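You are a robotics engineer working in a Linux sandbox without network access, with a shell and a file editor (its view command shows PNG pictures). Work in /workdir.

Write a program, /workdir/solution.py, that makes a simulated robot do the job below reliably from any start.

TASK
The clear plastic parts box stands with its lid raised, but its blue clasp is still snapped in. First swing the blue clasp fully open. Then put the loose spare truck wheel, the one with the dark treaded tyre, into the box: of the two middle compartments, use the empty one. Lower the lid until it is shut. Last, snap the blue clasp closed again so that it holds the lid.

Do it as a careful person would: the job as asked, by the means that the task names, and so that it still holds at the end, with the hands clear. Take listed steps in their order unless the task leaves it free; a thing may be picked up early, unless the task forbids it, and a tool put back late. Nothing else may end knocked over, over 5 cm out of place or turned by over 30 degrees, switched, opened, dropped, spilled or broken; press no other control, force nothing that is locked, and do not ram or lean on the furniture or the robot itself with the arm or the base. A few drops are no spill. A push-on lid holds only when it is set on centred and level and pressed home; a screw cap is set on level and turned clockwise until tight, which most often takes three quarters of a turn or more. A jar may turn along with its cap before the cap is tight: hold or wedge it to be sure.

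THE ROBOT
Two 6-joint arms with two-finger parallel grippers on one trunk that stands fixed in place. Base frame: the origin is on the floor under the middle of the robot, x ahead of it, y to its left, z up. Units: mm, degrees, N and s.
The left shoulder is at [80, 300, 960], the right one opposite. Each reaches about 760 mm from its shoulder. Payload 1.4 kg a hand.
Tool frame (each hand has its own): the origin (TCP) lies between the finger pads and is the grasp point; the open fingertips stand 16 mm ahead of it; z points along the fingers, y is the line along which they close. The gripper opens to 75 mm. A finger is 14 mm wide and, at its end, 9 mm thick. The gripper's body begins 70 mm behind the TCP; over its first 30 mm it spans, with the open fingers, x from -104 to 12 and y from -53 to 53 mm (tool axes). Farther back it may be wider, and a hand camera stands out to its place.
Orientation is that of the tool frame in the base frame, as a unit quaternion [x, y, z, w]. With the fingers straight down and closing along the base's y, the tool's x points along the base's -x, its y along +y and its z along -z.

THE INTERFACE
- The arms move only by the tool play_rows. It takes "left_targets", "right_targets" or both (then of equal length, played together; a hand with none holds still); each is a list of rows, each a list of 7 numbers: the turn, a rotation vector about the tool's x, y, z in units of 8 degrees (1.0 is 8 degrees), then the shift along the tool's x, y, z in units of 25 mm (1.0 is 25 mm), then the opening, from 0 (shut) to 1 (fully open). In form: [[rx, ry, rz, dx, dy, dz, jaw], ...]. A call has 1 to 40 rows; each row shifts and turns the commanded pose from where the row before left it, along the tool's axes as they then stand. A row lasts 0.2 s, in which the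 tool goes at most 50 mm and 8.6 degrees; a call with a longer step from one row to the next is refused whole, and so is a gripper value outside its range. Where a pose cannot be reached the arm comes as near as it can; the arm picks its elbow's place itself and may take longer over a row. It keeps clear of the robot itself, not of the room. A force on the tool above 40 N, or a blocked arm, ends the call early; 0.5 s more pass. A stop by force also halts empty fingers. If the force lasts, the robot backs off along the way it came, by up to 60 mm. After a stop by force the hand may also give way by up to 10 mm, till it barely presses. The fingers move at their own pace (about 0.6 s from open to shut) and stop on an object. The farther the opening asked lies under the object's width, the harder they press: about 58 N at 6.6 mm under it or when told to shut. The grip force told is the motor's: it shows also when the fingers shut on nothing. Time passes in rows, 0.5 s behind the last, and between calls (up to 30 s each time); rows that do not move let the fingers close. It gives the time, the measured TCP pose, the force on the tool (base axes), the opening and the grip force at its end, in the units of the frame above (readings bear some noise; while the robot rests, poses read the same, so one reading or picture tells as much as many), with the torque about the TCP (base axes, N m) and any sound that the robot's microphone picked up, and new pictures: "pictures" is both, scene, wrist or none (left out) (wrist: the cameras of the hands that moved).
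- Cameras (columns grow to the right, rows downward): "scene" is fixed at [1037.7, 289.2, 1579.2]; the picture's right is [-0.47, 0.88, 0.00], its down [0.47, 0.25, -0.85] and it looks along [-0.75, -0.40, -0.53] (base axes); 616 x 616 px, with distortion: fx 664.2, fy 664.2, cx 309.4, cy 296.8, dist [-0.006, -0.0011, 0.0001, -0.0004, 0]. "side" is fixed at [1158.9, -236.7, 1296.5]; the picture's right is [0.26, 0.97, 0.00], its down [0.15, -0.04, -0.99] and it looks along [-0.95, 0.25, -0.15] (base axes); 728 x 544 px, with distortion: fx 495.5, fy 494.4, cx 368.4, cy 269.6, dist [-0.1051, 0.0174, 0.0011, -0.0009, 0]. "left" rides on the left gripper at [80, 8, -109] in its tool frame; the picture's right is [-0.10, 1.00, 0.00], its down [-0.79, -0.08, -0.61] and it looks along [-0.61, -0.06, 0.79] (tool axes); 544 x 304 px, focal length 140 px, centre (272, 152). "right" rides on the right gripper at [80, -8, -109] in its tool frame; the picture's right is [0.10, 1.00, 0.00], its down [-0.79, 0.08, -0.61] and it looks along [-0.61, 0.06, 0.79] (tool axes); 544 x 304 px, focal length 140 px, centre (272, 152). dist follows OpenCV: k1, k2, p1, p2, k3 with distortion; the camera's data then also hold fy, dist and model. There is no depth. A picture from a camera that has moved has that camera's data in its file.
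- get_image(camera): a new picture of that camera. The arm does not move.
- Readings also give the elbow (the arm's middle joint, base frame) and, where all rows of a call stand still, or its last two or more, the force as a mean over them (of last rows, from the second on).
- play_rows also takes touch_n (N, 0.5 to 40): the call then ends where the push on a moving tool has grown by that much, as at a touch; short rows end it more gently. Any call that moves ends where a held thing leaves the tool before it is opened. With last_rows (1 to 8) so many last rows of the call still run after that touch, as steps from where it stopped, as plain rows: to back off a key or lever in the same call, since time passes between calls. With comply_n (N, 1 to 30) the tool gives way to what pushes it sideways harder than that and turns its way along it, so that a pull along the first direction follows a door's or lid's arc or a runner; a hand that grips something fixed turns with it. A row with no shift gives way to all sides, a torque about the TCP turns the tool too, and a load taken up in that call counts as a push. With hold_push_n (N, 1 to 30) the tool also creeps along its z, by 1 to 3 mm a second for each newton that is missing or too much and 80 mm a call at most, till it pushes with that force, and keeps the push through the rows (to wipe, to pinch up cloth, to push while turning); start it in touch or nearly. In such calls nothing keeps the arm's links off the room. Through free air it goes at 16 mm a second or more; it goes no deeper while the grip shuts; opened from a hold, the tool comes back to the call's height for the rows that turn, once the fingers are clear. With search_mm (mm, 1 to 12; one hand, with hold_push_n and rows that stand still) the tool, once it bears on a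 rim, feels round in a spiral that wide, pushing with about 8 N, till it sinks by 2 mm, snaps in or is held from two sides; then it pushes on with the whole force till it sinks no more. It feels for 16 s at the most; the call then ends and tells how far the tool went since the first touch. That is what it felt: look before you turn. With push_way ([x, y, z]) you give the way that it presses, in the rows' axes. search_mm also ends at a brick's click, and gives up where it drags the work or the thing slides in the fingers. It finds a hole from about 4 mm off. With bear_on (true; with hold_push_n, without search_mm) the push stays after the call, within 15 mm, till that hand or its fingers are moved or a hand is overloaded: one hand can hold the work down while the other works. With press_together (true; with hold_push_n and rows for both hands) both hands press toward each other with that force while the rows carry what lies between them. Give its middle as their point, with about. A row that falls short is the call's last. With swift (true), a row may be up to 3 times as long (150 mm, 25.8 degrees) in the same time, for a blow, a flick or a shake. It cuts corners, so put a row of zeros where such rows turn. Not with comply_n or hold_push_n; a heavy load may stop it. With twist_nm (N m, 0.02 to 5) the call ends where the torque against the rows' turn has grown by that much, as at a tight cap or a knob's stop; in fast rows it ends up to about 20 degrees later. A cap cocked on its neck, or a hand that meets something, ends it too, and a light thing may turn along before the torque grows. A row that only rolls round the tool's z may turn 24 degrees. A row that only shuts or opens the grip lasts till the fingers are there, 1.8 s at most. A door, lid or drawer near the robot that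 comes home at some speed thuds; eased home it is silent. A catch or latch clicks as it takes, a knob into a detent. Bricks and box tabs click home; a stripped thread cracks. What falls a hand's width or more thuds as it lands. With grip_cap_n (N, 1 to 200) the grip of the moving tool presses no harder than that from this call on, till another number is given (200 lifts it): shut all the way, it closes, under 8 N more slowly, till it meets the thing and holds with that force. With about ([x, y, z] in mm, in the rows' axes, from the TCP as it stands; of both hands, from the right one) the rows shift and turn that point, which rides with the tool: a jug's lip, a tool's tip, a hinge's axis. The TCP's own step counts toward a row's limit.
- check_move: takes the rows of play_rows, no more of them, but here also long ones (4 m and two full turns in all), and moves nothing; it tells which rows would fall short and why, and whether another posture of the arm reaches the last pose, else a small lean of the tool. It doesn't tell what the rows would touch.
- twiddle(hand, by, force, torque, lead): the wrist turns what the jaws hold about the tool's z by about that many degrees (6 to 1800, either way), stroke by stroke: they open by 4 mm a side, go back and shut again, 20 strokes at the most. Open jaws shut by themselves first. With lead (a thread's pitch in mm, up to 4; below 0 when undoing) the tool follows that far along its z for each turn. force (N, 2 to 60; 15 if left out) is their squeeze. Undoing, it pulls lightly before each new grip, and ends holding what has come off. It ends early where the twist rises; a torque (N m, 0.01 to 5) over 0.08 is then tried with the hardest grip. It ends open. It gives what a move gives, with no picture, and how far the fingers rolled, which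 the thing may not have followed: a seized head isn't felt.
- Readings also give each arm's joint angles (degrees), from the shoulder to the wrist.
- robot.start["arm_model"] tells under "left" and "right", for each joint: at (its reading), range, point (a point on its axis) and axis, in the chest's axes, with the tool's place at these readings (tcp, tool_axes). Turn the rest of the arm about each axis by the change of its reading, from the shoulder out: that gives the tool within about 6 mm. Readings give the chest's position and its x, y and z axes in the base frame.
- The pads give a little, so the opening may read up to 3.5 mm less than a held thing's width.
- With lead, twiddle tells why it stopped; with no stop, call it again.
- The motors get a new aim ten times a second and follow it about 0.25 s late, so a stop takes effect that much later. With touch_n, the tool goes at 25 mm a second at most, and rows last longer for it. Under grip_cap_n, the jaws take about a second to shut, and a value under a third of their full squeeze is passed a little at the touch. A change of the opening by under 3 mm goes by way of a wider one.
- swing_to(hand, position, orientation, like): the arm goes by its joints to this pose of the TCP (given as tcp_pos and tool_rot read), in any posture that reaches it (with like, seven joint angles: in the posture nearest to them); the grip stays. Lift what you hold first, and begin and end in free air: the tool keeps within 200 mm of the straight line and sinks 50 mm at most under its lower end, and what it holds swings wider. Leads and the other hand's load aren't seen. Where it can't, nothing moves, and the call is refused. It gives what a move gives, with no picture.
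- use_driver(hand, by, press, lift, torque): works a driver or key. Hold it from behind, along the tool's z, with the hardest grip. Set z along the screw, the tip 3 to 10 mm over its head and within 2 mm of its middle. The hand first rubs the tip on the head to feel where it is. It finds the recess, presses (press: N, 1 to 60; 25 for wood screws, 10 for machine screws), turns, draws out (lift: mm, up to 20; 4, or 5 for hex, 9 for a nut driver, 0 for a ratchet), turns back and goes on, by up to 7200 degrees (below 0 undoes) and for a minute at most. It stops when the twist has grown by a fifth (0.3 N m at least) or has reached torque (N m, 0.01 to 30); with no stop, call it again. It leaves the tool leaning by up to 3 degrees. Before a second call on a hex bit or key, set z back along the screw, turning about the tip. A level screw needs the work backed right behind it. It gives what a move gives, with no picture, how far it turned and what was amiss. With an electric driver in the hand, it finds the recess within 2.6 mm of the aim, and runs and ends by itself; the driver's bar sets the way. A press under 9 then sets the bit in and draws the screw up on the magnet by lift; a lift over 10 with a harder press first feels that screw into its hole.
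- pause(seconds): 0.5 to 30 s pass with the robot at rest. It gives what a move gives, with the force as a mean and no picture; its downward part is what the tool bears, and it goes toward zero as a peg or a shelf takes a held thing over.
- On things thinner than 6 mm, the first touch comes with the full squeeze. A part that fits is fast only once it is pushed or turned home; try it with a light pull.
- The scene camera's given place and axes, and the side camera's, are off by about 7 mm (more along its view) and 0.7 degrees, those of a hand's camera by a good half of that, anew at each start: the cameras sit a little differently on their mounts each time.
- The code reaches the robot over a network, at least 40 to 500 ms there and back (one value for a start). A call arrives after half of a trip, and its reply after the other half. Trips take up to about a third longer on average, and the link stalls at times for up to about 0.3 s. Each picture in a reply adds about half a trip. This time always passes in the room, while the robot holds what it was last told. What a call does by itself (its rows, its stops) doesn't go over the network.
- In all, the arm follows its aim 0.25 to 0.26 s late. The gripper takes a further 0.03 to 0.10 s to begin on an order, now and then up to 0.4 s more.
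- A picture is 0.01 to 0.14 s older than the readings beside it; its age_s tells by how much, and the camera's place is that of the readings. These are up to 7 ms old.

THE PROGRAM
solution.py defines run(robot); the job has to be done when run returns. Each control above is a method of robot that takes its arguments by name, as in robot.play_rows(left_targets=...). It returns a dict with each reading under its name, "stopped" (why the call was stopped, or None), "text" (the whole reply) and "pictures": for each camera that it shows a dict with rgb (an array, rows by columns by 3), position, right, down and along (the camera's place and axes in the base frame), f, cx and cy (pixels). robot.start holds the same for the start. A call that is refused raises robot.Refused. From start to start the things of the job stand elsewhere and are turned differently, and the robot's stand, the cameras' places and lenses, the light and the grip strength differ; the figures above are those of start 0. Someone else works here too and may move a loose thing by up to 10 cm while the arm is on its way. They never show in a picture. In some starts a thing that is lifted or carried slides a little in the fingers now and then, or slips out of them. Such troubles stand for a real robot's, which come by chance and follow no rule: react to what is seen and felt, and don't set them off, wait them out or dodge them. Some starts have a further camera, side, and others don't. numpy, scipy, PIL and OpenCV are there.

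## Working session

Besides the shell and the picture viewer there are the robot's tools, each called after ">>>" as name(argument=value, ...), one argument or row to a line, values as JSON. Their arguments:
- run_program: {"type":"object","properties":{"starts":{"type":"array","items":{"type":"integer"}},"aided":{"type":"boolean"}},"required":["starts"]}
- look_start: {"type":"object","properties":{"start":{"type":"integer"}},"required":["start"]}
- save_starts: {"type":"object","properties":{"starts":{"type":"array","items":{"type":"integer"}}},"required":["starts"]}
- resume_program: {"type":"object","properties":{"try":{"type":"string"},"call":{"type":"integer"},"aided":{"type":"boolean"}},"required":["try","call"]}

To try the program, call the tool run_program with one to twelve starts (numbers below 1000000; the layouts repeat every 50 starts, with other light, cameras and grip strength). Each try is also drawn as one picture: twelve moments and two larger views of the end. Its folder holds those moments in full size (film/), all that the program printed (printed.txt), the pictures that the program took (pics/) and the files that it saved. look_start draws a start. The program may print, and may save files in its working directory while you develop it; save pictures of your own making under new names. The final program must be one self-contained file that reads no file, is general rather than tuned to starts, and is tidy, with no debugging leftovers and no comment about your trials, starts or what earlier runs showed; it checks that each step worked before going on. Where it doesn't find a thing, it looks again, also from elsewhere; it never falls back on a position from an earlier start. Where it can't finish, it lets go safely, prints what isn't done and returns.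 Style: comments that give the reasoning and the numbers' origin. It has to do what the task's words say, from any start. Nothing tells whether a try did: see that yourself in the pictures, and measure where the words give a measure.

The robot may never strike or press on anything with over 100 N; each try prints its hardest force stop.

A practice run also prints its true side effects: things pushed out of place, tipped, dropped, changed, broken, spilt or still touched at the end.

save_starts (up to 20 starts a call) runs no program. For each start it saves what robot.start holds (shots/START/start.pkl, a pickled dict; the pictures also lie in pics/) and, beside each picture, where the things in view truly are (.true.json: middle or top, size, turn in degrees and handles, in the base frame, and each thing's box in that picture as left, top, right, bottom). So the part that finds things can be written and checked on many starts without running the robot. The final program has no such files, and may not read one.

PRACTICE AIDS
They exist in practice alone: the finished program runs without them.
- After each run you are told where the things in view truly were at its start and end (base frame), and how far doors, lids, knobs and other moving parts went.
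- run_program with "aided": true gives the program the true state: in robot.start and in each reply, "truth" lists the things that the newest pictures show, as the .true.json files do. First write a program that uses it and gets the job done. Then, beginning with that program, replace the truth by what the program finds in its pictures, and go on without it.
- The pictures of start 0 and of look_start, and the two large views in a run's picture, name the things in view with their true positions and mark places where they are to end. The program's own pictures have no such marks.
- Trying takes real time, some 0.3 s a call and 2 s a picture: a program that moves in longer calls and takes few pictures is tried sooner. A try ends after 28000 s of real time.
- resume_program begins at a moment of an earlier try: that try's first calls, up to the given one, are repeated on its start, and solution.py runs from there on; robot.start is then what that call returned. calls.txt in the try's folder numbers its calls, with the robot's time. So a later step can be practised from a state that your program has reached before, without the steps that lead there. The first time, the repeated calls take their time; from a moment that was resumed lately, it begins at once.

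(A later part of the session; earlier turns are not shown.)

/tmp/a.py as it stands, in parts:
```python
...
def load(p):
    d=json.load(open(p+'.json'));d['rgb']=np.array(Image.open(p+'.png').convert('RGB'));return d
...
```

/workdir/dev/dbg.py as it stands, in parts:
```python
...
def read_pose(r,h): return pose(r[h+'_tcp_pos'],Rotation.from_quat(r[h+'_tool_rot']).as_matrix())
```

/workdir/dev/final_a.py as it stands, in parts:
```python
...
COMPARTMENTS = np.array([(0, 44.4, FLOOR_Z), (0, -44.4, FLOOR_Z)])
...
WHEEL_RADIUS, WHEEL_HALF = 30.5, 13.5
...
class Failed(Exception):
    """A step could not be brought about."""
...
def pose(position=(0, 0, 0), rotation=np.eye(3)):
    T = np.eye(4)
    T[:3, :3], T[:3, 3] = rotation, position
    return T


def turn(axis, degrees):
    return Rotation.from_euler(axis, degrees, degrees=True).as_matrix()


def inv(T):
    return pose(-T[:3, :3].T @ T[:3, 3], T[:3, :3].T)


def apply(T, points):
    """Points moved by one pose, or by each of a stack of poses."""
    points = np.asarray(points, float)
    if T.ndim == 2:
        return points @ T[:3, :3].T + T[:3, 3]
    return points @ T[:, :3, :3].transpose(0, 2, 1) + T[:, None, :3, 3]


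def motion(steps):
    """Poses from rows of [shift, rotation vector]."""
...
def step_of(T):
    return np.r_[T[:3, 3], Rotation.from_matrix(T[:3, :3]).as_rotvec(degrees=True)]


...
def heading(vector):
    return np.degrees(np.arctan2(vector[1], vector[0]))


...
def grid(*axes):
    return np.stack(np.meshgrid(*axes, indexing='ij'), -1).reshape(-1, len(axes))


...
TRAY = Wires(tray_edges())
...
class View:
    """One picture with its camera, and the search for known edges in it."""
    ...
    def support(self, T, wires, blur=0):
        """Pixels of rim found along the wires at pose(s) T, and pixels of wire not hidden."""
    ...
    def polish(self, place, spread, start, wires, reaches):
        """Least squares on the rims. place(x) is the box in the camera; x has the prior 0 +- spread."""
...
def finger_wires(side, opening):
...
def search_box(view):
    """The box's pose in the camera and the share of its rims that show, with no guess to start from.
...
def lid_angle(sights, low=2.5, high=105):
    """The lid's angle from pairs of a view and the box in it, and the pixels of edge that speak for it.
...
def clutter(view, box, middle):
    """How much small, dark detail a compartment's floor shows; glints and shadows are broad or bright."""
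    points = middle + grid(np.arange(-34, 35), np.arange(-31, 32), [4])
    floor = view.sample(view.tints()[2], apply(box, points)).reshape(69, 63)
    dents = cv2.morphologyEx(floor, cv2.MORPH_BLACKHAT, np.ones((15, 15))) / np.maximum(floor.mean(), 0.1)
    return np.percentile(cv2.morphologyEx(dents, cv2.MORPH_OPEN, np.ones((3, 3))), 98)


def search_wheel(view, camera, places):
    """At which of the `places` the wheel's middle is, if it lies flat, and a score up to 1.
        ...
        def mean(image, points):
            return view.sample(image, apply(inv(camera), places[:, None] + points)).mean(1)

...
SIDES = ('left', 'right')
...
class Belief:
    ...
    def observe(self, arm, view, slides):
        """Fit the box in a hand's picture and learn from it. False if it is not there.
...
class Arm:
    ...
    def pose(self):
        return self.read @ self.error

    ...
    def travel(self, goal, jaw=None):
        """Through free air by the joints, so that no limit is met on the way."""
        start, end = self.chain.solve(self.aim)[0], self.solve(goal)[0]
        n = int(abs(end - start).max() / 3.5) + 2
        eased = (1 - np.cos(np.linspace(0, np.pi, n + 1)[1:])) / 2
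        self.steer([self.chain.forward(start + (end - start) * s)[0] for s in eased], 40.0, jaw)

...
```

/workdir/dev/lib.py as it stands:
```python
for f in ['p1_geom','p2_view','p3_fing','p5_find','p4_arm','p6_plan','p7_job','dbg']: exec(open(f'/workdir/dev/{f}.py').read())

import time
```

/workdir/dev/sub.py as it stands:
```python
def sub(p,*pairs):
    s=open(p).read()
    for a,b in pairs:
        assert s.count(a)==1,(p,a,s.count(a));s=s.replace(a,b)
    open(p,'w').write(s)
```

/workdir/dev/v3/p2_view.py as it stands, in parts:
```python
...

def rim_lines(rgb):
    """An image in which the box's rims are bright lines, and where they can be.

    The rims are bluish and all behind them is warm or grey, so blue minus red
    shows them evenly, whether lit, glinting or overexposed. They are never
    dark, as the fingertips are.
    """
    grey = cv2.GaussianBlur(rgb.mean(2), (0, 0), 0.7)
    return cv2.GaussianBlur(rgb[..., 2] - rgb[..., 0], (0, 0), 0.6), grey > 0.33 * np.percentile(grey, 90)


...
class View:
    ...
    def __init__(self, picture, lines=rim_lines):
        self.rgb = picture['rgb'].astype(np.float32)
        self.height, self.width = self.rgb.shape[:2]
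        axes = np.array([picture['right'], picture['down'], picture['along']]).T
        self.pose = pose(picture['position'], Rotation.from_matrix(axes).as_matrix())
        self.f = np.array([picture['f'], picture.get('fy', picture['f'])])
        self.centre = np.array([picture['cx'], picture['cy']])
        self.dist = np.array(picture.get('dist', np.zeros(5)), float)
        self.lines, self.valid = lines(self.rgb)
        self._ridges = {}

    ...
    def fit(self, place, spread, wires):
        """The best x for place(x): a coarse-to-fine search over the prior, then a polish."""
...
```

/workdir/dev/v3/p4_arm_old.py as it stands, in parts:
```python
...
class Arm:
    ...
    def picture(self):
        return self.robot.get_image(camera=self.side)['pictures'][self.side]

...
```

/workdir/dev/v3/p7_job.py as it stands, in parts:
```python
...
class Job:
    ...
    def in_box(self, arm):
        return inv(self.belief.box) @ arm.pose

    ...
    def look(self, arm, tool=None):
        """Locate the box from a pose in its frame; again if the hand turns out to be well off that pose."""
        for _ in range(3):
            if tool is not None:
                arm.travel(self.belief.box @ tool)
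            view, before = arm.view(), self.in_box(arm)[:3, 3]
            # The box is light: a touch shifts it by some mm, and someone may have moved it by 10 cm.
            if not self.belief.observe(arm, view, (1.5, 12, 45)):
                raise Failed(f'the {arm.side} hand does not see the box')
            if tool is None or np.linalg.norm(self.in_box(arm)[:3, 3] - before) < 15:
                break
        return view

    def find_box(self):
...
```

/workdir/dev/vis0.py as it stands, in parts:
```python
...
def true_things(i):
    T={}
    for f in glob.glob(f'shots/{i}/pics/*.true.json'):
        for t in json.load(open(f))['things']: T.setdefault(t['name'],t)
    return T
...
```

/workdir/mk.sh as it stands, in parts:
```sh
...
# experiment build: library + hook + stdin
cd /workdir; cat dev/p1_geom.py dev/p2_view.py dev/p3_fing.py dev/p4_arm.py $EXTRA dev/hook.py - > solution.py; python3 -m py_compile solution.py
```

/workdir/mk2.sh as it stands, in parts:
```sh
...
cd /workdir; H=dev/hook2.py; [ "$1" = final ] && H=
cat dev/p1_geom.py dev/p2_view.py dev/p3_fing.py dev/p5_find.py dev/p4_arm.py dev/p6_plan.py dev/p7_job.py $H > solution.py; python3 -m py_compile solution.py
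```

```bash
cd /workdir; cat > dev/camstat.py <<'E'
import glob,json,numpy as np,os,cv2,sys
from PIL import Image
rows=[]
for p in glob.glob('shots/*/pics/000_*.png')+glob.glob('runs/02[1-9]*/pics/000_*.png'):
    rgb=np.array(Image.open(p).convert('RGB')).astype(np.float32);g=rgb.mean(2);m=g>np.percentile(g,85)
    c=np.median(rgb[m],0);hp=g-cv2.GaussianBlur(g,(0,0),1);br=rgb[...,2]-rgb[...,0];hb=br-cv2.GaussianBlur(br,(0,0),2)
    a=np.hypot(*np.gradient(g));b=np.hypot(*np.gradient(cv2.GaussianBlur(g,(0,0),1.5)))
    rows.append(dict(p=p,cam=p.split('_')[-1][:-4],br=c[2]/c[0],gr=c[1]**2/c[0]/c[2],lum=np.percentile(g,90),sat=(rgb.min(2)>=253).mean(),noise=np.median(abs(hp)),cn=np.median(abs(hb)),sharp=np.percentile(a,99.5)/np.percentile(b,99.5)))
for cams in(('left','right'),('scene','side')):
    R=[r for r in rows if r['cam'] in cams];print(cams,len(R))
    for k in('br','gr','lum','sat','noise','cn','sharp'):
        R.sort(key=lambda r:r[k]);f=lambda r:'%.2f %s'%(r[k],r['p'].split('/')[1]+r['cam'][:2])
        print(' ',k,'med %.2f'%R[len(R)//2][k],'| lo',', '.join(map(f,R[:3])),'| hi',', '.join(map(f,R[-3:])))
E
python3 dev/camstat.py
```

```text
('left', 'right') 206
  br med 0.96 | lo 0.67 024_start341le, 0.82 2le, 0.82 024_start340ri | hi 1.09 022_start237ri, 1.10 021_start243le, 1.16 40ri
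  gr med 1.01 | lo 0.96 024_start341le, 0.96 49ri, 0.97 500408le | hi 1.07 021_start243le, 1.08 40ri, 1.09 024_start310le
  lum med 215.67 | lo 127.00 500612le, 179.00 023_start1040le, 179.67 19le | hi 251.67 21ri, 252.33 500051ri, 253.33 500510ri
  sat med 0.00 | lo 0.00 500612le, 0.00 023_start1040le, 0.00 19le | hi 0.09 19ri, 0.09 500306le, 0.09 500510ri
  noise med 0.73 | lo 0.60 23le, 0.60 47ri, 0.61 46ri | hi 0.89 021_start219ri, 0.89 7le, 0.91 023_start1010le
  cn med 0.60 | lo 0.53 500000le, 0.54 500306le, 0.54 500612le | hi 0.68 021_start219ri, 0.69 22ri, 0.77 024_start341le
  sharp med 2.09 | lo 1.57 47ri, 1.59 022_start244ri, 1.60 021_start234ri | hi 2.86 022_start237ri, 2.88 024_start336ri, 2.88 38le
('scene', 'side') 206
  br med 0.97 | lo 0.84 500612sc, 0.85 29si, 0.87 29sc | hi 1.08 48sc, 1.08 5si, 1.09 3sc
  gr med 1.01 | lo 0.96 022_start201si, 0.97 29si, 0.97 500510sc | hi 1.07 5si, 1.08 3sc, 1.10 500255sc
  lum med 220.67 | lo 187.33 12sc, 189.33 022_start201si, 189.33 33si | hi 254.33 024_start345si, 255.00 24si, 255.00 023_start8031sc
  sat med 0.00 | lo 0.00 12sc, 0.00 022_start201si, 0.00 33si | hi 0.12 23sc, 0.19 24si, 0.23 023_start8031sc
  noise med 0.64 | lo 0.52 024_start345sc, 0.54 500459sc, 0.54 500816sc | hi 0.80 32si, 0.84 021_start237si, 0.84 022_start237si
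  cn med 0.53 | lo 0.48 500816sc, 0.48 024_start345sc, 0.48 14sc | hi 0.61 12si, 0.61 32si, 0.63 29si
  sharp med 2.15 | lo 1.78 12sc, 1.79 024_start345sc, 1.83 021_start237sc | hi 2.55 021_start223sc, 2.60 19sc, 2.60 500306sc
```

>>> save_starts(
  starts=[600020,600021,600022,600023,600024,600025,600026,600027,600028,600029,600030,600031,600032,600033,600034,600035,600036,600037,600038,600039],
)

```text
shots/600020: start.pkl, pics/000_scene.true.json, pics/000_right.true.json, pics/000_left.true.json, pics/000_side.true.json
shots/600021: start.pkl, pics/000_scene.true.json, pics/000_right.true.json, pics/000_left.true.json, pics/000_side.true.json
shots/600022: start.pkl, pics/000_scene.true.json, pics/000_right.true.json, pics/000_left.true.json, pics/000_side.true.json
shots/600023: start.pkl, pics/000_scene.true.json, pics/000_right.true.json, pics/000_left.true.json, pics/000_side.true.json
shots/600024: start.pkl, pics/000_scene.true.json, pics/000_right.true.json, pics/000_left.true.json, pics/000_side.true.json
shots/600025: start.pkl, pics/000_scene.true.json, pics/000_right.true.json, pics/000_left.true.json, pics/000_side.true.json
shots/600026: start.pkl, pics/000_scene.true.json, pics/000_right.true.json, pics/000_left.true.json, pics/000_side.true.json
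shots/600027: start.pkl, pics/000_scene.true.json, pics/000_right.true.json, pics/000_left.true.json, pics/000_side.true.json
shots/600028: start.pkl, pics/000_scene.true.json, pics/000_right.true.json, pics/000_left.true.json, pics/000_side.true.json
shots/600029: start.pkl, pics/000_scene.true.json, pics/000_right.true.json, pics/000_left.true.json, pics/000_side.true.json
shots/600030: start.pkl, pics/000_scene.true.json, pics/000_right.true.json, pics/000_left.true.json, pics/000_side.true.json
shots/600031: start.pkl, pics/000_scene.true.json, pics/000_right.true.json, pics/000_left.true.json, pics/000_side.true.json
shots/600032: start.pkl, pics/000_scene.true.json, pics/000_right.true.json, pics/000_left.true.json, pics/000_side.true.json
shots/600033: start.pkl, pics/000_scene.true.json, pics/000_right.true.json, pics/000_left.true.json, pics/000_side.true.json
shots/600034: start.pkl, pics/000_scene.true.json, pics/000_right.true.json, pics/000_left.true.json, pics/000_side.true.json
shots/600035: start.pkl, pics/000_scene.true.json, pics/000_right.true.json, pics/000_left.true.json, pics/000_side.true.json
shots/600036: start.pkl, pics/000_scene.true.json, pics/000_right.true.json, pics/000_left.true.json, pics/000_side.true.json
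shots/600037: start.pkl, pics/000_scene.true.json, pics/000_right.true.json, pics/000_left.true.json, pics/000_side.true.json
shots/600038: start.pkl, pics/000_scene.true.json, pics/000_right.true.json, pics/000_left.true.json, pics/000_side.true.json
shots/600039: start.pkl, pics/000_scene.true.json, pics/000_right.true.json, pics/000_left.true.json, pics/000_side.true.json
```

>>> save_starts(
  starts=[600040,600041,600042,600043,600044,600045,600046,600047,600048,600049,600050,600051,600052,600053,600054,600055,600056,600057,600058,600059],
)

```text
shots/600040: start.pkl, pics/000_scene.true.json, pics/000_right.true.json, pics/000_left.true.json, pics/000_side.true.json
shots/600041: start.pkl, pics/000_scene.true.json, pics/000_right.true.json, pics/000_left.true.json, pics/000_side.true.json
shots/600042: start.pkl, pics/000_scene.true.json, pics/000_right.true.json, pics/000_left.true.json, pics/000_side.true.json
shots/600043: start.pkl, pics/000_scene.true.json, pics/000_right.true.json, pics/000_left.true.json, pics/000_side.true.json
shots/600044: start.pkl, pics/000_scene.true.json, pics/000_right.true.json, pics/000_left.true.json, pics/000_side.true.json
shots/600045: start.pkl, pics/000_scene.true.json, pics/000_right.true.json, pics/000_left.true.json, pics/000_side.true.json
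shots/600046: start.pkl, pics/000_scene.true.json, pics/000_right.true.json, pics/000_left.true.json, pics/000_side.true.json
shots/600047: start.pkl, pics/000_scene.true.json, pics/000_right.true.json, pics/000_left.true.json, pics/000_side.true.json
shots/600048: start.pkl, pics/000_scene.true.json, pics/000_right.true.json, pics/000_left.true.json, pics/000_side.true.json
shots/600049: start.pkl, pics/000_scene.true.json, pics/000_right.true.json, pics/000_left.true.json, pics/000_side.true.json
shots/600050: start.pkl, pics/000_scene.true.json, pics/000_right.true.json, pics/000_left.true.json, pics/000_side.true.json
shots/600051: start.pkl, pics/000_scene.true.json, pics/000_right.true.json, pics/000_left.true.json, pics/000_side.true.json
shots/600052: start.pkl, pics/000_scene.true.json, pics/000_right.true.json, pics/000_left.true.json, pics/000_side.true.json
shots/600053: start.pkl, pics/000_scene.true.json, pics/000_right.true.json, pics/000_left.true.json, pics/000_side.true.json
shots/600054: start.pkl, pics/000_scene.true.json, pics/000_right.true.json, pics/000_left.true.json, pics/000_side.true.json
shots/600055: start.pkl, pics/000_scene.true.json, pics/000_right.true.json, pics/000_left.true.json, pics/000_side.true.json
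shots/600056: start.pkl, pics/000_scene.true.json, pics/000_right.true.json, pics/000_left.true.json, pics/000_side.true.json
shots/600057: start.pkl, pics/000_scene.true.json, pics/000_right.true.json, pics/000_left.true.json, pics/000_side.true.json
shots/600058: start.pkl, pics/000_scene.true.json, pics/000_right.true.json, pics/000_left.true.json, pics/000_side.true.json
shots/600059: start.pkl, pics/000_scene.true.json, pics/000_right.true.json, pics/000_left.true.json, pics/000_side.true.json
```

>>> save_starts(
  starts=[600060,600061,600062,600063,600064,600065,600066,600067,600068,600069,600070,600071,600072,600073,600074,600075,600076,600077,600078,600079],
)

```text
shots/600060: start.pkl, pics/000_scene.true.json, pics/000_right.true.json, pics/000_left.true.json, pics/000_side.true.json
shots/600061: start.pkl, pics/000_scene.true.json, pics/000_right.true.json, pics/000_left.true.json, pics/000_side.true.json
shots/600062: start.pkl, pics/000_scene.true.json, pics/000_right.true.json, pics/000_left.true.json, pics/000_side.true.json
shots/600063: start.pkl, pics/000_scene.true.json, pics/000_right.true.json, pics/000_left.true.json, pics/000_side.true.json
shots/600064: start.pkl, pics/000_scene.true.json, pics/000_right.true.json, pics/000_left.true.json, pics/000_side.true.json
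shots/600065: start.pkl, pics/000_scene.true.json, pics/000_right.true.json, pics/000_left.true.json, pics/000_side.true.json
shots/600066: start.pkl, pics/000_scene.true.json, pics/000_right.true.json, pics/000_left.true.json, pics/000_side.true.json
shots/600067: start.pkl, pics/000_scene.true.json, pics/000_right.true.json, pics/000_left.true.json, pics/000_side.true.json
shots/600068: start.pkl, pics/000_scene.true.json, pics/000_right.true.json, pics/000_left.true.json, pics/000_side.true.json
shots/600069: start.pkl, pics/000_scene.true.json, pics/000_right.true.json, pics/000_left.true.json, pics/000_side.true.json
shots/600070: start.pkl, pics/000_scene.true.json, pics/000_right.true.json, pics/000_left.true.json, pics/000_side.true.json
shots/600071: start.pkl, pics/000_scene.true.json, pics/000_right.true.json, pics/000_left.true.json, pics/000_side.true.json
shots/600072: start.pkl, pics/000_scene.true.json, pics/000_right.true.json, pics/000_left.true.json, pics/000_side.true.json
shots/600073: start.pkl, pics/000_scene.true.json, pics/000_right.true.json, pics/000_left.true.json, pics/000_side.true.json
shots/600074: start.pkl, pics/000_scene.true.json, pics/000_right.true.json, pics/000_left.true.json, pics/000_side.true.json
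shots/600075: start.pkl, pics/000_scene.true.json, pics/000_right.true.json, pics/000_left.true.json, pics/000_side.true.json
shots/600076: start.pkl, pics/000_scene.true.json, pics/000_right.true.json, pics/000_left.true.json, pics/000_side.true.json
shots/600077: start.pkl, pics/000_scene.true.json, pics/000_right.true.json, pics/000_left.true.json, pics/000_side.true.json
shots/600078: start.pkl, pics/000_scene.true.json, pics/000_right.true.json, pics/000_left.true.json, pics/000_side.true.json
shots/600079: start.pkl, pics/000_scene.true.json, pics/000_right.true.json, pics/000_left.true.json, pics/000_side.true.json
```

>>> save_starts(
  starts=[600080,600081,600082,600083,600084,600085,600086,600087,600088,600089,600090,600091,600092,600093,600094,600095,600096,600097,600098,600099],
)

```text
shots/600080: start.pkl, pics/000_scene.true.json, pics/000_right.true.json, pics/000_left.true.json, pics/000_side.true.json
shots/600081: start.pkl, pics/000_scene.true.json, pics/000_right.true.json, pics/000_left.true.json, pics/000_side.true.json
shots/600082: start.pkl, pics/000_scene.true.json, pics/000_right.true.json, pics/000_left.true.json, pics/000_side.true.json
shots/600083: start.pkl, pics/000_scene.true.json, pics/000_right.true.json, pics/000_left.true.json, pics/000_side.true.json
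shots/600084: start.pkl, pics/000_scene.true.json, pics/000_right.true.json, pics/000_left.true.json, pics/000_side.true.json
shots/600085: start.pkl, pics/000_scene.true.json, pics/000_right.true.json, pics/000_left.true.json, pics/000_side.true.json
shots/600086: start.pkl, pics/000_scene.true.json, pics/000_right.true.json, pics/000_left.true.json, pics/000_side.true.json
shots/600087: start.pkl, pics/000_scene.true.json, pics/000_right.true.json, pics/000_left.true.json, pics/000_side.true.json
shots/600088: start.pkl, pics/000_scene.true.json, pics/000_right.true.json, pics/000_left.true.json, pics/000_side.true.json
shots/600089: start.pkl, pics/000_scene.true.json, pics/000_right.true.json, pics/000_left.true.json, pics/000_side.true.json
shots/600090: start.pkl, pics/000_scene.true.json, pics/000_right.true.json, pics/000_left.true.json, pics/000_side.true.json
shots/600091: start.pkl, pics/000_scene.true.json, pics/000_right.true.json, pics/000_left.true.json, pics/000_side.true.json
shots/600092: start.pkl, pics/000_scene.true.json, pics/000_right.true.json, pics/000_left.true.json, pics/000_side.true.json
shots/600093: start.pkl, pics/000_scene.true.json, pics/000_right.true.json, pics/000_left.true.json, pics/000_side.true.json
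shots/600094: start.pkl, pics/000_scene.true.json, pics/000_right.true.json, pics/000_left.true.json, pics/000_side.true.json
shots/600095: start.pkl, pics/000_scene.true.json, pics/000_right.true.json, pics/000_left.true.json, pics/000_side.true.json
shots/600096: start.pkl, pics/000_scene.true.json, pics/000_right.true.json, pics/000_left.true.json, pics/000_side.true.json
shots/600097: start.pkl, pics/000_scene.true.json, pics/000_right.true.json, pics/000_left.true.json, pics/000_side.true.json
shots/600098: start.pkl, pics/000_scene.true.json, pics/000_right.true.json, pics/000_left.true.json, pics/000_side.true.json
shots/600099: start.pkl, pics/000_scene.true.json, pics/000_right.true.json, pics/000_left.true.json, pics/000_side.true.json
```

>>> save_starts(
  starts=[600100,600101,600102,600103,600104,600105,600106,600107,600108,600109,600110,600111,600112,600113,600114,600115,600116,600117,600118,600119],
)

```text
shots/600100: start.pkl, pics/000_scene.true.json, pics/000_right.true.json, pics/000_left.true.json, pics/000_side.true.json
shots/600101: start.pkl, pics/000_scene.true.json, pics/000_right.true.json, pics/000_left.true.json, pics/000_side.true.json
shots/600102: start.pkl, pics/000_scene.true.json, pics/000_right.true.json, pics/000_left.true.json, pics/000_side.true.json
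shots/600103: start.pkl, pics/000_scene.true.json, pics/000_right.true.json, pics/000_left.true.json, pics/000_side.true.json
shots/600104: start.pkl, pics/000_scene.true.json, pics/000_right.true.json, pics/000_left.true.json, pics/000_side.true.json
shots/600105: start.pkl, pics/000_scene.true.json, pics/000_right.true.json, pics/000_left.true.json, pics/000_side.true.json
shots/600106: start.pkl, pics/000_scene.true.json, pics/000_right.true.json, pics/000_left.true.json, pics/000_side.true.json
shots/600107: start.pkl, pics/000_scene.true.json, pics/000_right.true.json, pics/000_left.true.json, pics/000_side.true.json
shots/600108: start.pkl, pics/000_scene.true.json, pics/000_right.true.json, pics/000_left.true.json, pics/000_side.true.json
shots/600109: start.pkl, pics/000_scene.true.json, pics/000_right.true.json, pics/000_left.true.json, pics/000_side.true.json
shots/600110: start.pkl, pics/000_scene.true.json, pics/000_right.true.json, pics/000_left.true.json, pics/000_side.true.json
shots/600111: start.pkl, pics/000_scene.true.json, pics/000_right.true.json, pics/000_left.true.json, pics/000_side.true.json
shots/600112: start.pkl, pics/000_scene.true.json, pics/000_right.true.json, pics/000_left.true.json, pics/000_side.true.json
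shots/600113: start.pkl, pics/000_scene.true.json, pics/000_right.true.json, pics/000_left.true.json, pics/000_side.true.json
shots/600114: start.pkl, pics/000_scene.true.json, pics/000_right.true.json, pics/000_left.true.json, pics/000_side.true.json
shots/600115: start.pkl, pics/000_scene.true.json, pics/000_right.true.json, pics/000_left.true.json, pics/000_side.true.json
shots/600116: start.pkl, pics/000_scene.true.json, pics/000_right.true.json, pics/000_left.true.json, pics/000_side.true.json
shots/600117: start.pkl, pics/000_scene.true.json, pics/000_right.true.json, pics/000_left.true.json, pics/000_side.true.json
shots/600118: start.pkl, pics/000_scene.true.json, pics/000_right.true.json, pics/000_left.true.json, pics/000_side.true.json
shots/600119: start.pkl, pics/000_scene.true.json, pics/000_right.true.json, pics/000_left.true.json, pics/000_side.true.json
```

```bash
cd /workdir; python3 dev/camstat.py
```

```text
('left', 'right') 406
  br med 0.96 | lo 0.67 024_start341le, 0.82 2le, 0.82 024_start340ri | hi 1.09 022_start237ri, 1.10 021_start243le, 1.16 40ri
  gr med 1.01 | lo 0.96 600077ri, 0.96 024_start341le, 0.96 49ri | hi 1.08 40ri, 1.08 600101le, 1.09 024_start310le
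  lum med 215.67 | lo 127.00 500612le, 169.00 600088le, 175.00 600066le | hi 254.33 600058ri, 254.33 600078le, 255.00 600068le
  sat med 0.00 | lo 0.00 500612le, 0.00 600088le, 0.00 600066le | hi 0.12 600058ri, 0.12 600078le, 0.19 600068le
  noise med 0.73 | lo 0.60 23le, 0.60 600023le, 0.60 47ri | hi 0.91 600114le, 0.91 023_start1010le, 0.92 600067le
  cn med 0.60 | lo 0.53 500000le, 0.54 500306le, 0.54 600096le | hi 0.68 021_start219ri, 0.69 22ri, 0.77 024_start341le
  sharp med 2.11 | lo 1.55 600023le, 1.57 47ri, 1.59 022_start244ri | hi 2.89 600119ri, 2.92 600103ri, 2.97 600095le
('scene', 'side') 406
  br med 0.97 | lo 0.81 600037sc, 0.84 500612sc, 0.85 29si | hi 1.08 5si, 1.09 3sc, 1.11 600096sc
  gr med 1.01 | lo 0.95 600100sc, 0.96 022_start201si, 0.96 600020si | hi 1.07 5si, 1.08 3sc, 1.10 500255sc
  lum med 222.00 | lo 175.33 600087sc, 183.00 600065si, 185.00 600050sc | hi 254.67 600085sc, 255.00 24si, 255.00 023_start8031sc
  sat med 0.00 | lo 0.00 600087sc, 0.00 600050sc, 0.00 12sc | hi 0.18 600085sc, 0.19 24si, 0.23 023_start8031sc
  noise med 0.65 | lo 0.52 024_start345sc, 0.53 600063sc, 0.53 600098sc | hi 0.84 022_start237si, 0.85 600081si, 0.86 600117si
  cn med 0.53 | lo 0.47 600090si, 0.48 500816sc, 0.48 600046si | hi 0.61 32si, 0.61 600084sc, 0.63 29si
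  sharp med 2.14 | lo 1.75 600063sc, 1.77 600076sc, 1.78 600045sc | hi 2.56 600081sc, 2.60 19sc, 2.60 500306sc
```

```bash
cd /workdir; cat > dev/t_wb.py <<'E'
exec(open('dev/lib.py').read())
import sys
S=pickle.load(open('/tmp/set.pkl','rb'))[::3]
def base(rgb): return rgb
def mk(gain,restore):
    def f(rgb):
        grey=rgb.mean(2);whole=rgb.max(2)<250
        white=np.median(rgb[whole&(grey>np.percentile(grey[whole],70))],0)
        out=rgb*(white.mean()/white)
        if restore==1: out=np.where(rgb>=250,out.max(2,keepdims=True),out)
        if restore==2: out=np.minimum(out,255*(white.mean()/white).min())
        if gain: out=out*(215/np.percentile(out.mean(2),90))
        return np.float32(out)
    return f
V={'base':base,'wb':mk(0,0),'wb+r':mk(0,1),'wb+clip':mk(0,2),'wb+r+g':mk(1,1)}
D={'none':(1,1,1),'warm':(1.2,.93,.8),'cool':(.8,.97,1.2),'dark':(.55,.55,.55),'bright':(1.2,1.2,1.2)}
sp=np.array([2,2,2,.6,.6,.6])
for dn,d in D.items():
    for vn,f in V.items():
        R=[]
        for run,n,side,p,T in S:
            rgb=np.clip(np.rint(p['rgb']*np.float32(d)),0,255).astype(np.float32)
            v=View(dict(p,rgb=f(rgb)))
            if 'tool' not in p: pass
            C=pose((0,0,130))
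            place=lambda x:C@motion(x)@inv(C)@T
            x,_=v.polish(place,sp*2,np.zeros(6),TRAY,(4,3,2,2))
            fo,ln=v.support(place(x),TRAY);R.append((fo,fo/max(ln,1),np.linalg.norm(x[:3])))
        R=np.array(R)
        print('%-7s%-8s share mean %.3f p5 %.2f min %.2f  fail %d/%d  dev med %.2f p95 %.2f max %.1f'%(dn,vn,R[:,1].mean(),np.percentile(R[:,1],5),R[:,1].min(),((R[:,0]<200)|(R[:,1]<.4)).sum(),len(R),np.median(R[:,2]),np.percentile(R[:,2],95),R[:,2].max()),flush=True)
E
time python3 dev/t_wb.py
```

```text
none   base     share mean 0.667 p5 0.43 min 0.00  fail 8/136  dev med 0.06 p95 1.81 max 11.9
none   wb       share mean 0.671 p5 0.44 min 0.00  fail 7/136  dev med 0.32 p95 2.47 max 12.3
none   wb+r     share mean 0.680 p5 0.44 min 0.00  fail 8/136  dev med 0.32 p95 2.29 max 12.3
none   wb+clip  share mean 0.679 p5 0.43 min 0.00  fail 7/136  dev med 0.34 p95 2.36 max 12.3
none   wb+r+g   share mean 0.679 p5 0.43 min 0.00  fail 8/136  dev med 0.36 p95 2.30 max 11.9
warm   base     share mean 0.449 p5 0.22 min 0.00  fail 55/136  dev med 3.76 p95 8.23 max 14.5
warm   wb       share mean 0.568 p5 0.34 min 0.00  fail 17/136  dev med 0.67 p95 5.04 max 10.8
Still running in the background as job /tmp/bash_jobs.1000/acf0279089c4 (pid 3901).
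```

```bash
cat /tmp/bash_jobs.1000/acf0279089c4/stdout; top -bn1 | head -12; free -m
```

```text
none   base     share mean 0.667 p5 0.43 min 0.00  fail 8/136  dev med 0.06 p95 1.81 max 11.9
none   wb       share mean 0.671 p5 0.44 min 0.00  fail 7/136  dev med 0.32 p95 2.47 max 12.3
none   wb+r     share mean 0.680 p5 0.44 min 0.00  fail 8/136  dev med 0.32 p95 2.29 max 12.3
none   wb+clip  share mean 0.679 p5 0.43 min 0.00  fail 7/136  dev med 0.34 p95 2.36 max 12.3
none   wb+r+g   share mean 0.679 p5 0.43 min 0.00  fail 8/136  dev med 0.36 p95 2.30 max 11.9
warm   base     share mean 0.449 p5 0.22 min 0.00  fail 55/136  dev med 3.76 p95 8.23 max 14.5
warm   wb       share mean 0.568 p5 0.34 min 0.00  fail 17/136  dev med 0.67 p95 5.04 max 10.8
warm   wb+r     share mean 0.639 p5 0.42 min 0.00  fail 8/136  dev med 0.56 p95 2.71 max 11.8
top - 18:20:23 up  1:44,  0 users,  load average: 1.49, 1.11, 0.83
Tasks: 75 total, 2 running, 73 sleep, 0 d-sleep, 0 stopped, 0 zombie
%Cpu(s): 53.7 us,  4.9 sy,  0.0 ni, 41.5 id,  0.0 wa,  0.0 hi,  0.0 si,  0.0 st 
MiB Mem :   3987.3 total,   2930.2 free,    493.6 used,    793.5 buff/cache     
MiB Swap:      0.0 total,      0.0 free,      0.0 used.   3493.6 avail Mem 

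  PID USER      PR  NI    VIRT    RES    SHR S  %CPU  %MEM     TIME+ COMMAND
 3904 agent     20   0  577340 181264  54360 R 103.3   4.4  10:30.13 python3.13
 1021 root      20   0   24964  18572   5628 S   9.8   0.5   2:59.67 python3.13
  412 root      20   0       0      0      0 I   4.9   0.0   0:37.47 kdamond.0
    1 root      10 -10   67628  13320   9936 S   0.0   0.3   0:49.80 process_a+
    2 root      20   0       0      0      0 S   0.0   0.0   0:00.00 kthreadd
               total        used        free      shared  buff/cache   available
Mem:            3987         493        2930          13         793        3493
Swap:              0           0           0
```

```bash
sleep 570; cat /tmp/bash_jobs.1000/acf0279089c4/stdout | tail -n +8
```

```text
warm   wb+r     share mean 0.639 p5 0.42 min 0.00  fail 8/136  dev med 0.56 p95 2.71 max 11.8
warm   wb+clip  share mean 0.594 p5 0.34 min 0.00  fail 13/136  dev med 0.57 p95 2.80 max 11.8
warm   wb+r+g   share mean 0.642 p5 0.44 min 0.00  fail 8/136  dev med 0.57 p95 2.86 max 11.9
cool   base     share mean 0.594 p5 0.34 min 0.00  fail 11/136  dev med 1.30 p95 5.65 max 15.6
cool   wb       share mean 0.671 p5 0.42 min 0.00  fail 8/136  dev med 0.68 p95 3.76 max 12.3
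cool   wb+r     share mean 0.618 p5 0.38 min 0.00  fail 10/136  dev med 0.51 p95 3.10 max 12.2
cool   wb+clip  share mean 0.615 p5 0.35 min 0.00  fail 9/136  dev med 0.54 p95 3.03 max 11.9
cool   wb+r+g   share mean 0.620 p5 0.36 min 0.00  fail 9/136  dev med 0.51 p95 3.26 max 11.5
dark   base     share mean 0.545 p5 0.31 min 0.00  fail 16/136  dev med 0.23 p95 1.49 max 12.2
dark   wb       share mean 0.550 p5 0.33 min 0.00  fail 14/136  dev med 0.46 p95 2.51 max 13.1
dark   wb+r     share mean 0.550 p5 0.33 min 0.00  fail 14/136  dev med 0.46 p95 2.51 max 13.1
dark   wb+clip  share mean 0.550 p5 0.33 min 0.00  fail 14/136  dev med 0.46 p95 2.51 max 13.1
dark   wb+r+g   share mean 0.669 p5 0.43 min 0.00  fail 7/136  dev med 0.38 p95 2.31 max 11.8
bright base     share mean 0.597 p5 0.35 min 0.00  fail 12/136  dev med 0.47 p95 3.17 max 11.9
bright wb       share mean 0.601 p5 0.35 min 0.00  fail 12/136  dev med 0.60 p95 3.54 max 11.1
bright wb+r     share mean 0.616 p5 0.35 min 0.00  fail 12/136  dev med 0.60 p95 3.25 max 11.1
```

```bash
cd /workdir; kill -- -$(cat /tmp/bash_jobs.1000/acf0279089c4/pid) 2>/dev/null; ls dev; python3 -c "
import json;d=json.load(open('shots/600020/pics/000_scene.true.json'));print([t['name'] for t in d['things']]);print([t for t in d['things'] if 'box' in t['name'] or 'spare' in t['name']])"
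```

```text
base0.py
camstat.py
dbg.py
exp010.py
exp_head.py
final_a.py
good_017.py
hook.py
hook2.py
hook3.py
hook4.py
kin.py
lib.py
mkset.py
mont.py
moves.py
p1_geom.py
p2_view.py
p3_fing.py
p4_arm.py
p4_arm_old.py
p5_find.py
p6_plan.py
p7_job.py
res.py
show.py
sub.py
sumry.py
t_wb.py
v1
v2
v3
vis0.py
['parts box clasp', 'spare truck wheel', 'middle right compartment', 'parts box lid', 'washer', 'washer', 'clear parts box', 'washer', 'nut', 'ball bearing', 'nut', 'blue spare wheel hub', 'ball bearing', 'grey spare wheel hub', 'nut', 'failed grey print with shifted layers']
[{'name': 'parts box clasp', 'centre': [407.0, -71.0, 891.0], 'moves': 'turns', 'axis': [-0.85, -0.53, 0.0], 'pivot': [410.0, -76.0, 882.0], 'now': 0.0, 'shut_open': [0.0, 70.0], 'box': [310, 413, 324, 433]}, {'name': 'spare truck wheel', 'centre': [482.0, 104.0, 874.0], 'size': [61.0, 61.0, 27.0], 'yaw': 75.0, 'tilt': 0, 'foot_top_z': [860.0, 887.0], 'box': [297, 517, 341, 565]}, {'name': 'parts box lid', 'centre': [600.0, -286.0, 1042.0], 'handles': [[593.0, -275.0, 1188.0]], 'moves': 'turns', 'axis': [0.85, 0.53, 0.0], 'pivot': [606.0, -296.0, 897.0], 'now': 85.0, 'shut_open': [0.0, 105.0], 'box': [94, 204, 193, 394]}, {'name': 'clear parts box', 'centre': [530.0, -174.0, 878.0], 'size': [180.0, 285.0, 36.0], 'yaw': -148.0, 'tilt': 0, 'foot_top_z': [860.0, 896.0], 'box': [121, 334, 325, 495]}, {'name': 'blue spare wheel hub', 'centre': [616.0, -256.0, 873.0], 'size': [33.0, 33.0, 18.0], 'yaw': -127.0, 'tilt': 0, 'foot_top_z': [864.0, 882.0], 'box': [149, 380, 171, 400]}, {'name': 'grey spare wheel hub', 'centre': [621.0, -206.0, 873.0], 'size': [33.0, 33.0, 18.0], 'yaw': -147.0, 'tilt': 0, 'foot_top_z': [864.0, 882.0], 'box': [154, 400, 176, 423]}]
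```

```bash
cd /workdir
cat > /tmp/e.py <<'E'
exec(open('dev/sub.py').read())
sub('dev/p2_view.py',('''def rim_lines(rgb):''','''def balanced(rgb):
    """A picture freed of its camera's colour cast and brightness.

    The brightest 30% of it are mostly the neutral bench. A channel that is cut
    off at 255 would fake a colour there, so it is raised to the highest of the three.
    """
    rgb = rgb.astype(np.float32)
    grey, cut_off = rgb.mean(2), rgb >= 250
    whole = ~cut_off.any(2)
    rgb /= np.median(rgb[whole & (grey >= np.percentile(grey[whole], 70))], 0).clip(1)
    rgb = np.where(cut_off, rgb.max(2, keepdims=True), rgb)
    # All thresholds in levels are meant for a bench at 215, as the usual camera shows it.
    return rgb * np.float32(215 / max(np.percentile(rgb.mean(2), 90), 0.1))


def rim_lines(rgb):'''),
("picture['rgb'].astype(np.float32)","balanced(picture['rgb'])"))
sub('dev/p7_job.py',('''        """Locate the box from a pose in its frame; again if the hand turns out to be well off that pose."""
        for _ in range(3):
            if tool is not None:
                arm.travel(self.belief.box @ tool)
            view, before = arm.view(), self.in_box(arm)[:3, 3]
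            # The box is light: a touch shifts it by some mm, and someone may have moved it by 10 cm.
            if not self.belief.observe(arm, view, (1.5, 12, 45)):
                raise Failed(f'the {arm.side} hand does not see the box')
            if tool is None or np.linalg.norm(self.in_box(arm)[:3, 3] - before) < 15:
                break
        return view
''','''        """Locate the box from a pose in its frame, or from where the hand is.

        The hand looks again if it turns out to be well off that pose. If glints
        or the fingers hide too much, it looks from higher up and from nearer
        to the robot; both ways lead away from box and lid.
        """
        goal, asides = tool, [(0, 0, 25), (0, 30, 10)]
        for _ in range(5):
            if goal is not None:
                arm.travel(self.belief.box @ goal)
            view, before = arm.view(), self.in_box(arm)
            # The box is light: a touch shifts it by some mm, and someone may have moved it by 10 cm.
            if self.belief.observe(arm, view, (1.5, 12, 45)):
                if tool is None or np.linalg.norm((self.in_box(arm) - before)[:3, 3]) < 15:
                    return view
            elif asides:
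                goal = pose(asides.pop(0)) @ (before if tool is None else tool)
            else:
                break
        raise Failed(f'the {arm.side} hand does not see the box')
'''))
E
python3 /tmp/e.py; grep -n "rgb" dev/p*.py | grep -v _old | cut -c1-170
cat > dev/t_shots.py <<'E'
# offline: box, wheel, lid, compartment and finger fit on saved starts
import sys
exec(open('dev/lib.py').read())
if sys.argv[1]=='old': balanced=lambda rgb:rgb.astype(np.float32)
for s in sys.argv[2:]:
    st=pickle.load(open(f'shots/{s}/start.pkl','rb'));T=true_things(s);b=T['clear parts box'];B=pose([*b['centre'][:2],860],turn('z',b['yaw']-90))
    out=[];sights=[]
    for n in('scene','side'):
        if n not in st['pictures']: continue
        v=View(st['pictures'][n]);box,sh=search_box(v);W=v.pose@box;e=step_of(inv(B)@W)
        Bv=pose(W[:3,3],turn('z',heading(W[:3,0])))
        bench=grid(np.arange(330,850,6),np.arange(-450,600,6),[Bv[2,3]+WHEEL_HALF])
        w,sc=search_wheel(v,inv(Bv)@v.pose,apply(inv(Bv),bench))
        out.append('%s %.2f e%2.0f/%.0f w %.2f e%3.0f'%(n[:2],sh,np.linalg.norm(e[:3]),abs(e[5]),sc,np.linalg.norm(apply(Bv,w)[:2]-T['spare truck wheel']['centre'][:2])))
        if sh>=.5: sights.append((v,box))
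    if sights:
        out.append('lid %.0f ev %.0f'%lid_angle(sights));out.append('cl %.2f %.2f'%tuple(sum(clutter(*x,c) for x in sights) for c in COMPARTMENTS))
    for side in SIDES:
        v=View(st['pictures'][side],outline_lines);gm=inv(read_pose(st,side))@v.pose
        x,_,_,sh=v.fit(lambda x:inv(gm)@motion(x),(4,3,4,.3,.3,.3),finger_wires(side,st[side+'_gripper_width']))
        out.append('%s %.2f %s'%(side[0],sh,x[:3]))
    print(s,' | '.join(out),flush=True)
E
S="500612 600068 600078 600058 600037 600085 600096 500255 600100 600087"
export OMP_NUM_THREADS=1 OPENBLAS_NUM_THREADS=1; time (python3 dev/t_shots.py old $S > /tmp/old.txt & python3 dev/t_shots.py new $S > /tmp/new.txt; wait); cat /tmp/old.txt; echo; cat /tmp/new.txt
```

```text
dev/p2_view.py:3:def balanced(rgb):
dev/p2_view.py:9:    rgb = rgb.astype(np.float32)
dev/p2_view.py:10:    grey, cut_off = rgb.mean(2), rgb >= 250
dev/p2_view.py:12:    rgb /= np.median(rgb[whole & (grey >= np.percentile(grey[whole], 70))], 0).clip(1)
dev/p2_view.py:13:    rgb = np.where(cut_off, rgb.max(2, keepdims=True), rgb)
dev/p2_view.py:15:    return rgb * np.float32(215 / max(np.percentile(rgb.mean(2), 90), 0.1))
dev/p2_view.py:18:def rim_lines(rgb):
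dev/p2_view.py:25:    grey = cv2.GaussianBlur(rgb.mean(2), (0, 0), 0.7)
dev/p2_view.py:26:    return cv2.GaussianBlur(rgb[..., 2] - rgb[..., 0], (0, 0), 0.6), grey > 0.33 * np.percentile(grey, 90)
dev/p2_view.py:29:def outline_lines(rgb):
dev/p2_view.py:31:    grey = cv2.GaussianBlur(rgb.mean(2), (0, 0), 0.6)
dev/p2_view.py:50:        self.rgb = balanced(picture['rgb'])
dev/p2_view.py:51:        self.height, self.width = self.rgb.shape[:2]
dev/p2_view.py:57:        self.lines, self.valid = lines(self.rgb)
dev/p2_view.py:90:        rgb = cv2.GaussianBlur(self.rgb, (0, 0), 0.7)
dev/p2_view.py:91:        grey = rgb.mean(2)
dev/p2_view.py:93:        ratios = np.log((rgb[..., 1:] + 8) / (rgb[..., :1] + 8))
dev/p5_find.py:115:    reds = [cv2.GaussianBlur(view.rgb[..., 0], (0, 0), 0.7) for view, _ in sights]
500612 sc 0.80 e23/0 w 0.96 e 23 | si 0.77 e 6/0 w 1.00 e  4 | lid 85 ev 270 | cl 0.10 0.71 | l 0.87 [-1.6 -3.3  2. ] | r 0.91 [-1.4  1.4  0.2]
600068 sc 0.94 e26/0 w 0.77 e 25 | si 0.68 e13/0 w 0.59 e  9 | lid 85 ev 332 | cl 0.24 0.57 | l 0.83 [0.1 1.5 0.2] | r 0.91 [-2.7  2.3  4.6]
600078 sc 0.74 e16/0 w 0.79 e 10 | si 0.78 e12/0 w 0.37 e  7 | lid 85 ev 313 | cl 0.22 0.63 | l 0.88 [-0.5 -1.3 -2.9] | r 0.73 [-1.3  4.5  2. ]
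600058 sc 0.80 e37/1 w 0.97 e 30 | si 0.88 e 4/0 w 0.99 e  2 | lid 85 ev 402 | cl 0.20 0.54 | l 0.86 [-1.  -1.5  2.6] | r 0.92 [ 2.1  0.1 -0.1]
600037 sc 0.73 e21/0 w 0.93 e  1 | si 0.83 e10/0 w 0.98 e 10 | lid 85 ev 225 | cl 0.08 0.50 | l 0.92 [-3.5  0.8  2.5] | r 0.93 [-0.3  1.7  2.3]
600085 sc 0.87 e10/1 w 0.90 e 10 | si 0.79 e17/0 w 0.99 e 15 | lid 86 ev 234 | cl 0.15 0.51 | l 0.92 [ 3.2 -1.7  2.9] | r 0.93 [ 1.6 -0.2 -4.5]
600096 sc 0.95 e13/0 w 0.93 e 13 | si 0.83 e12/0 w 0.99 e  9 | lid 85 ev 268 | cl 0.15 0.48 | l 0.88 [ 8.7 -4.8 -5.8] | r 0.90 [ 4.4  7.1 -2.1]
500255 sc 0.66 e13/0 w 0.85 e 12 | si 0.79 e11/0 w 0.93 e  7 | lid 85 ev 242 | cl 0.15 0.48 | l 0.90 [-3.5  2.3 -0.5] | r 0.92 [ 2.9 -0.3  3.6]
600100 sc 0.82 e10/0 w 0.99 e  6 | si 0.79 e17/0 w 0.97 e  7 | lid 85 ev 320 | cl 0.25 0.69 | l 0.89 [-7.4 -2.5  7.1] | r 0.68 [-1.2 -2.2  1.5]
600087 sc 0.74 e14/0 w 0.94 e 12 | si 0.48 e52/2 w 0.72 e 46 | lid 85 ev 140 | cl 0.03 0.26 | l 0.91 [-8.3 -0.9  4.5] | r 0.90 [ 2.7 -3.  -0.7]

500612 sc 0.88 e23/0 w 0.96 e 23 | si 0.84 e 6/0 w 1.00 e  4 | lid 85 ev 378 | cl 0.12 0.73 | l 0.87 [-1.6 -3.3  2. ] | r 0.91 [-1.4  1.4  0.2]
600068 sc 0.96 e26/0 w 0.77 e 25 | si 0.70 e13/0 w 0.59 e  9 | lid 85 ev 371 | cl 0.24 0.55 | l 0.83 [0.1 1.5 0.2] | r 0.91 [-2.7  2.3  4.6]
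600078 sc 0.86 e15/1 w 0.79 e 10 | si 0.80 e12/0 w 0.38 e  7 | lid 85 ev 311 | cl 0.24 0.67 | l 0.88 [-0.5 -1.3 -2.9] | r 0.73 [-1.3  4.5  2. ]
600058 sc 0.77 e37/1 w 0.97 e 30 | si 0.87 e 4/0 w 0.99 e  2 | lid 85 ev 391 | cl 0.20 0.54 | l 0.86 [-1.  -1.5  2.6] | r 0.92 [ 2.1  0.1 -0.1]
600037 sc 0.88 e19/0 w 0.93 e  2 | si 0.84 e10/0 w 0.99 e 10 | lid 85 ev 273 | cl 0.08 0.50 | l 0.92 [-3.5  0.8  2.5] | r 0.93 [-0.3  1.7  2.3]
600085 sc 0.86 e 9/1 w 0.91 e 10 | si 0.84 e22/0 w 0.99 e 19 | lid 86 ev 154 | cl 0.16 0.51 | l 0.92 [ 3.2 -1.7  2.9] | r 0.93 [ 1.6 -0.2 -4.5]
600096 sc 0.90 e13/0 w 0.93 e 14 | si 0.81 e12/0 w 0.99 e  9 | lid 86 ev 241 | cl 0.15 0.49 | l 0.88 [ 8.7 -4.8 -5.8] | r 0.90 [ 4.4  7.1 -2.1]
500255 sc 0.77 e15/0 w 0.88 e 13 | si 0.78 e11/0 w 0.93 e  7 | lid 85 ev 192 | cl 0.15 0.48 | l 0.90 [-3.5  2.3 -0.5] | r 0.92 [ 2.9 -0.3  3.6]
600100 sc 0.82 e11/0 w 0.99 e  6 | si 0.85 e17/0 w 0.98 e  7 | lid 85 ev 247 | cl 0.25 0.70 | l 0.89 [-7.4 -2.5  7. ] | r 0.68 [-1.2 -2.2  1.5]
600087 sc 0.80 e15/0 w 0.94 e 12 | si 0.49 e51/2 w 0.73 e 45 | lid 85 ev 157 | cl 0.03 0.27 | l 0.91 [-8.3 -0.9  4.5] | r 0.90 [ 2.7 -3.  -0.7]
real	1m10.330s
user	2m13.685s
sys	0m0.900s
```

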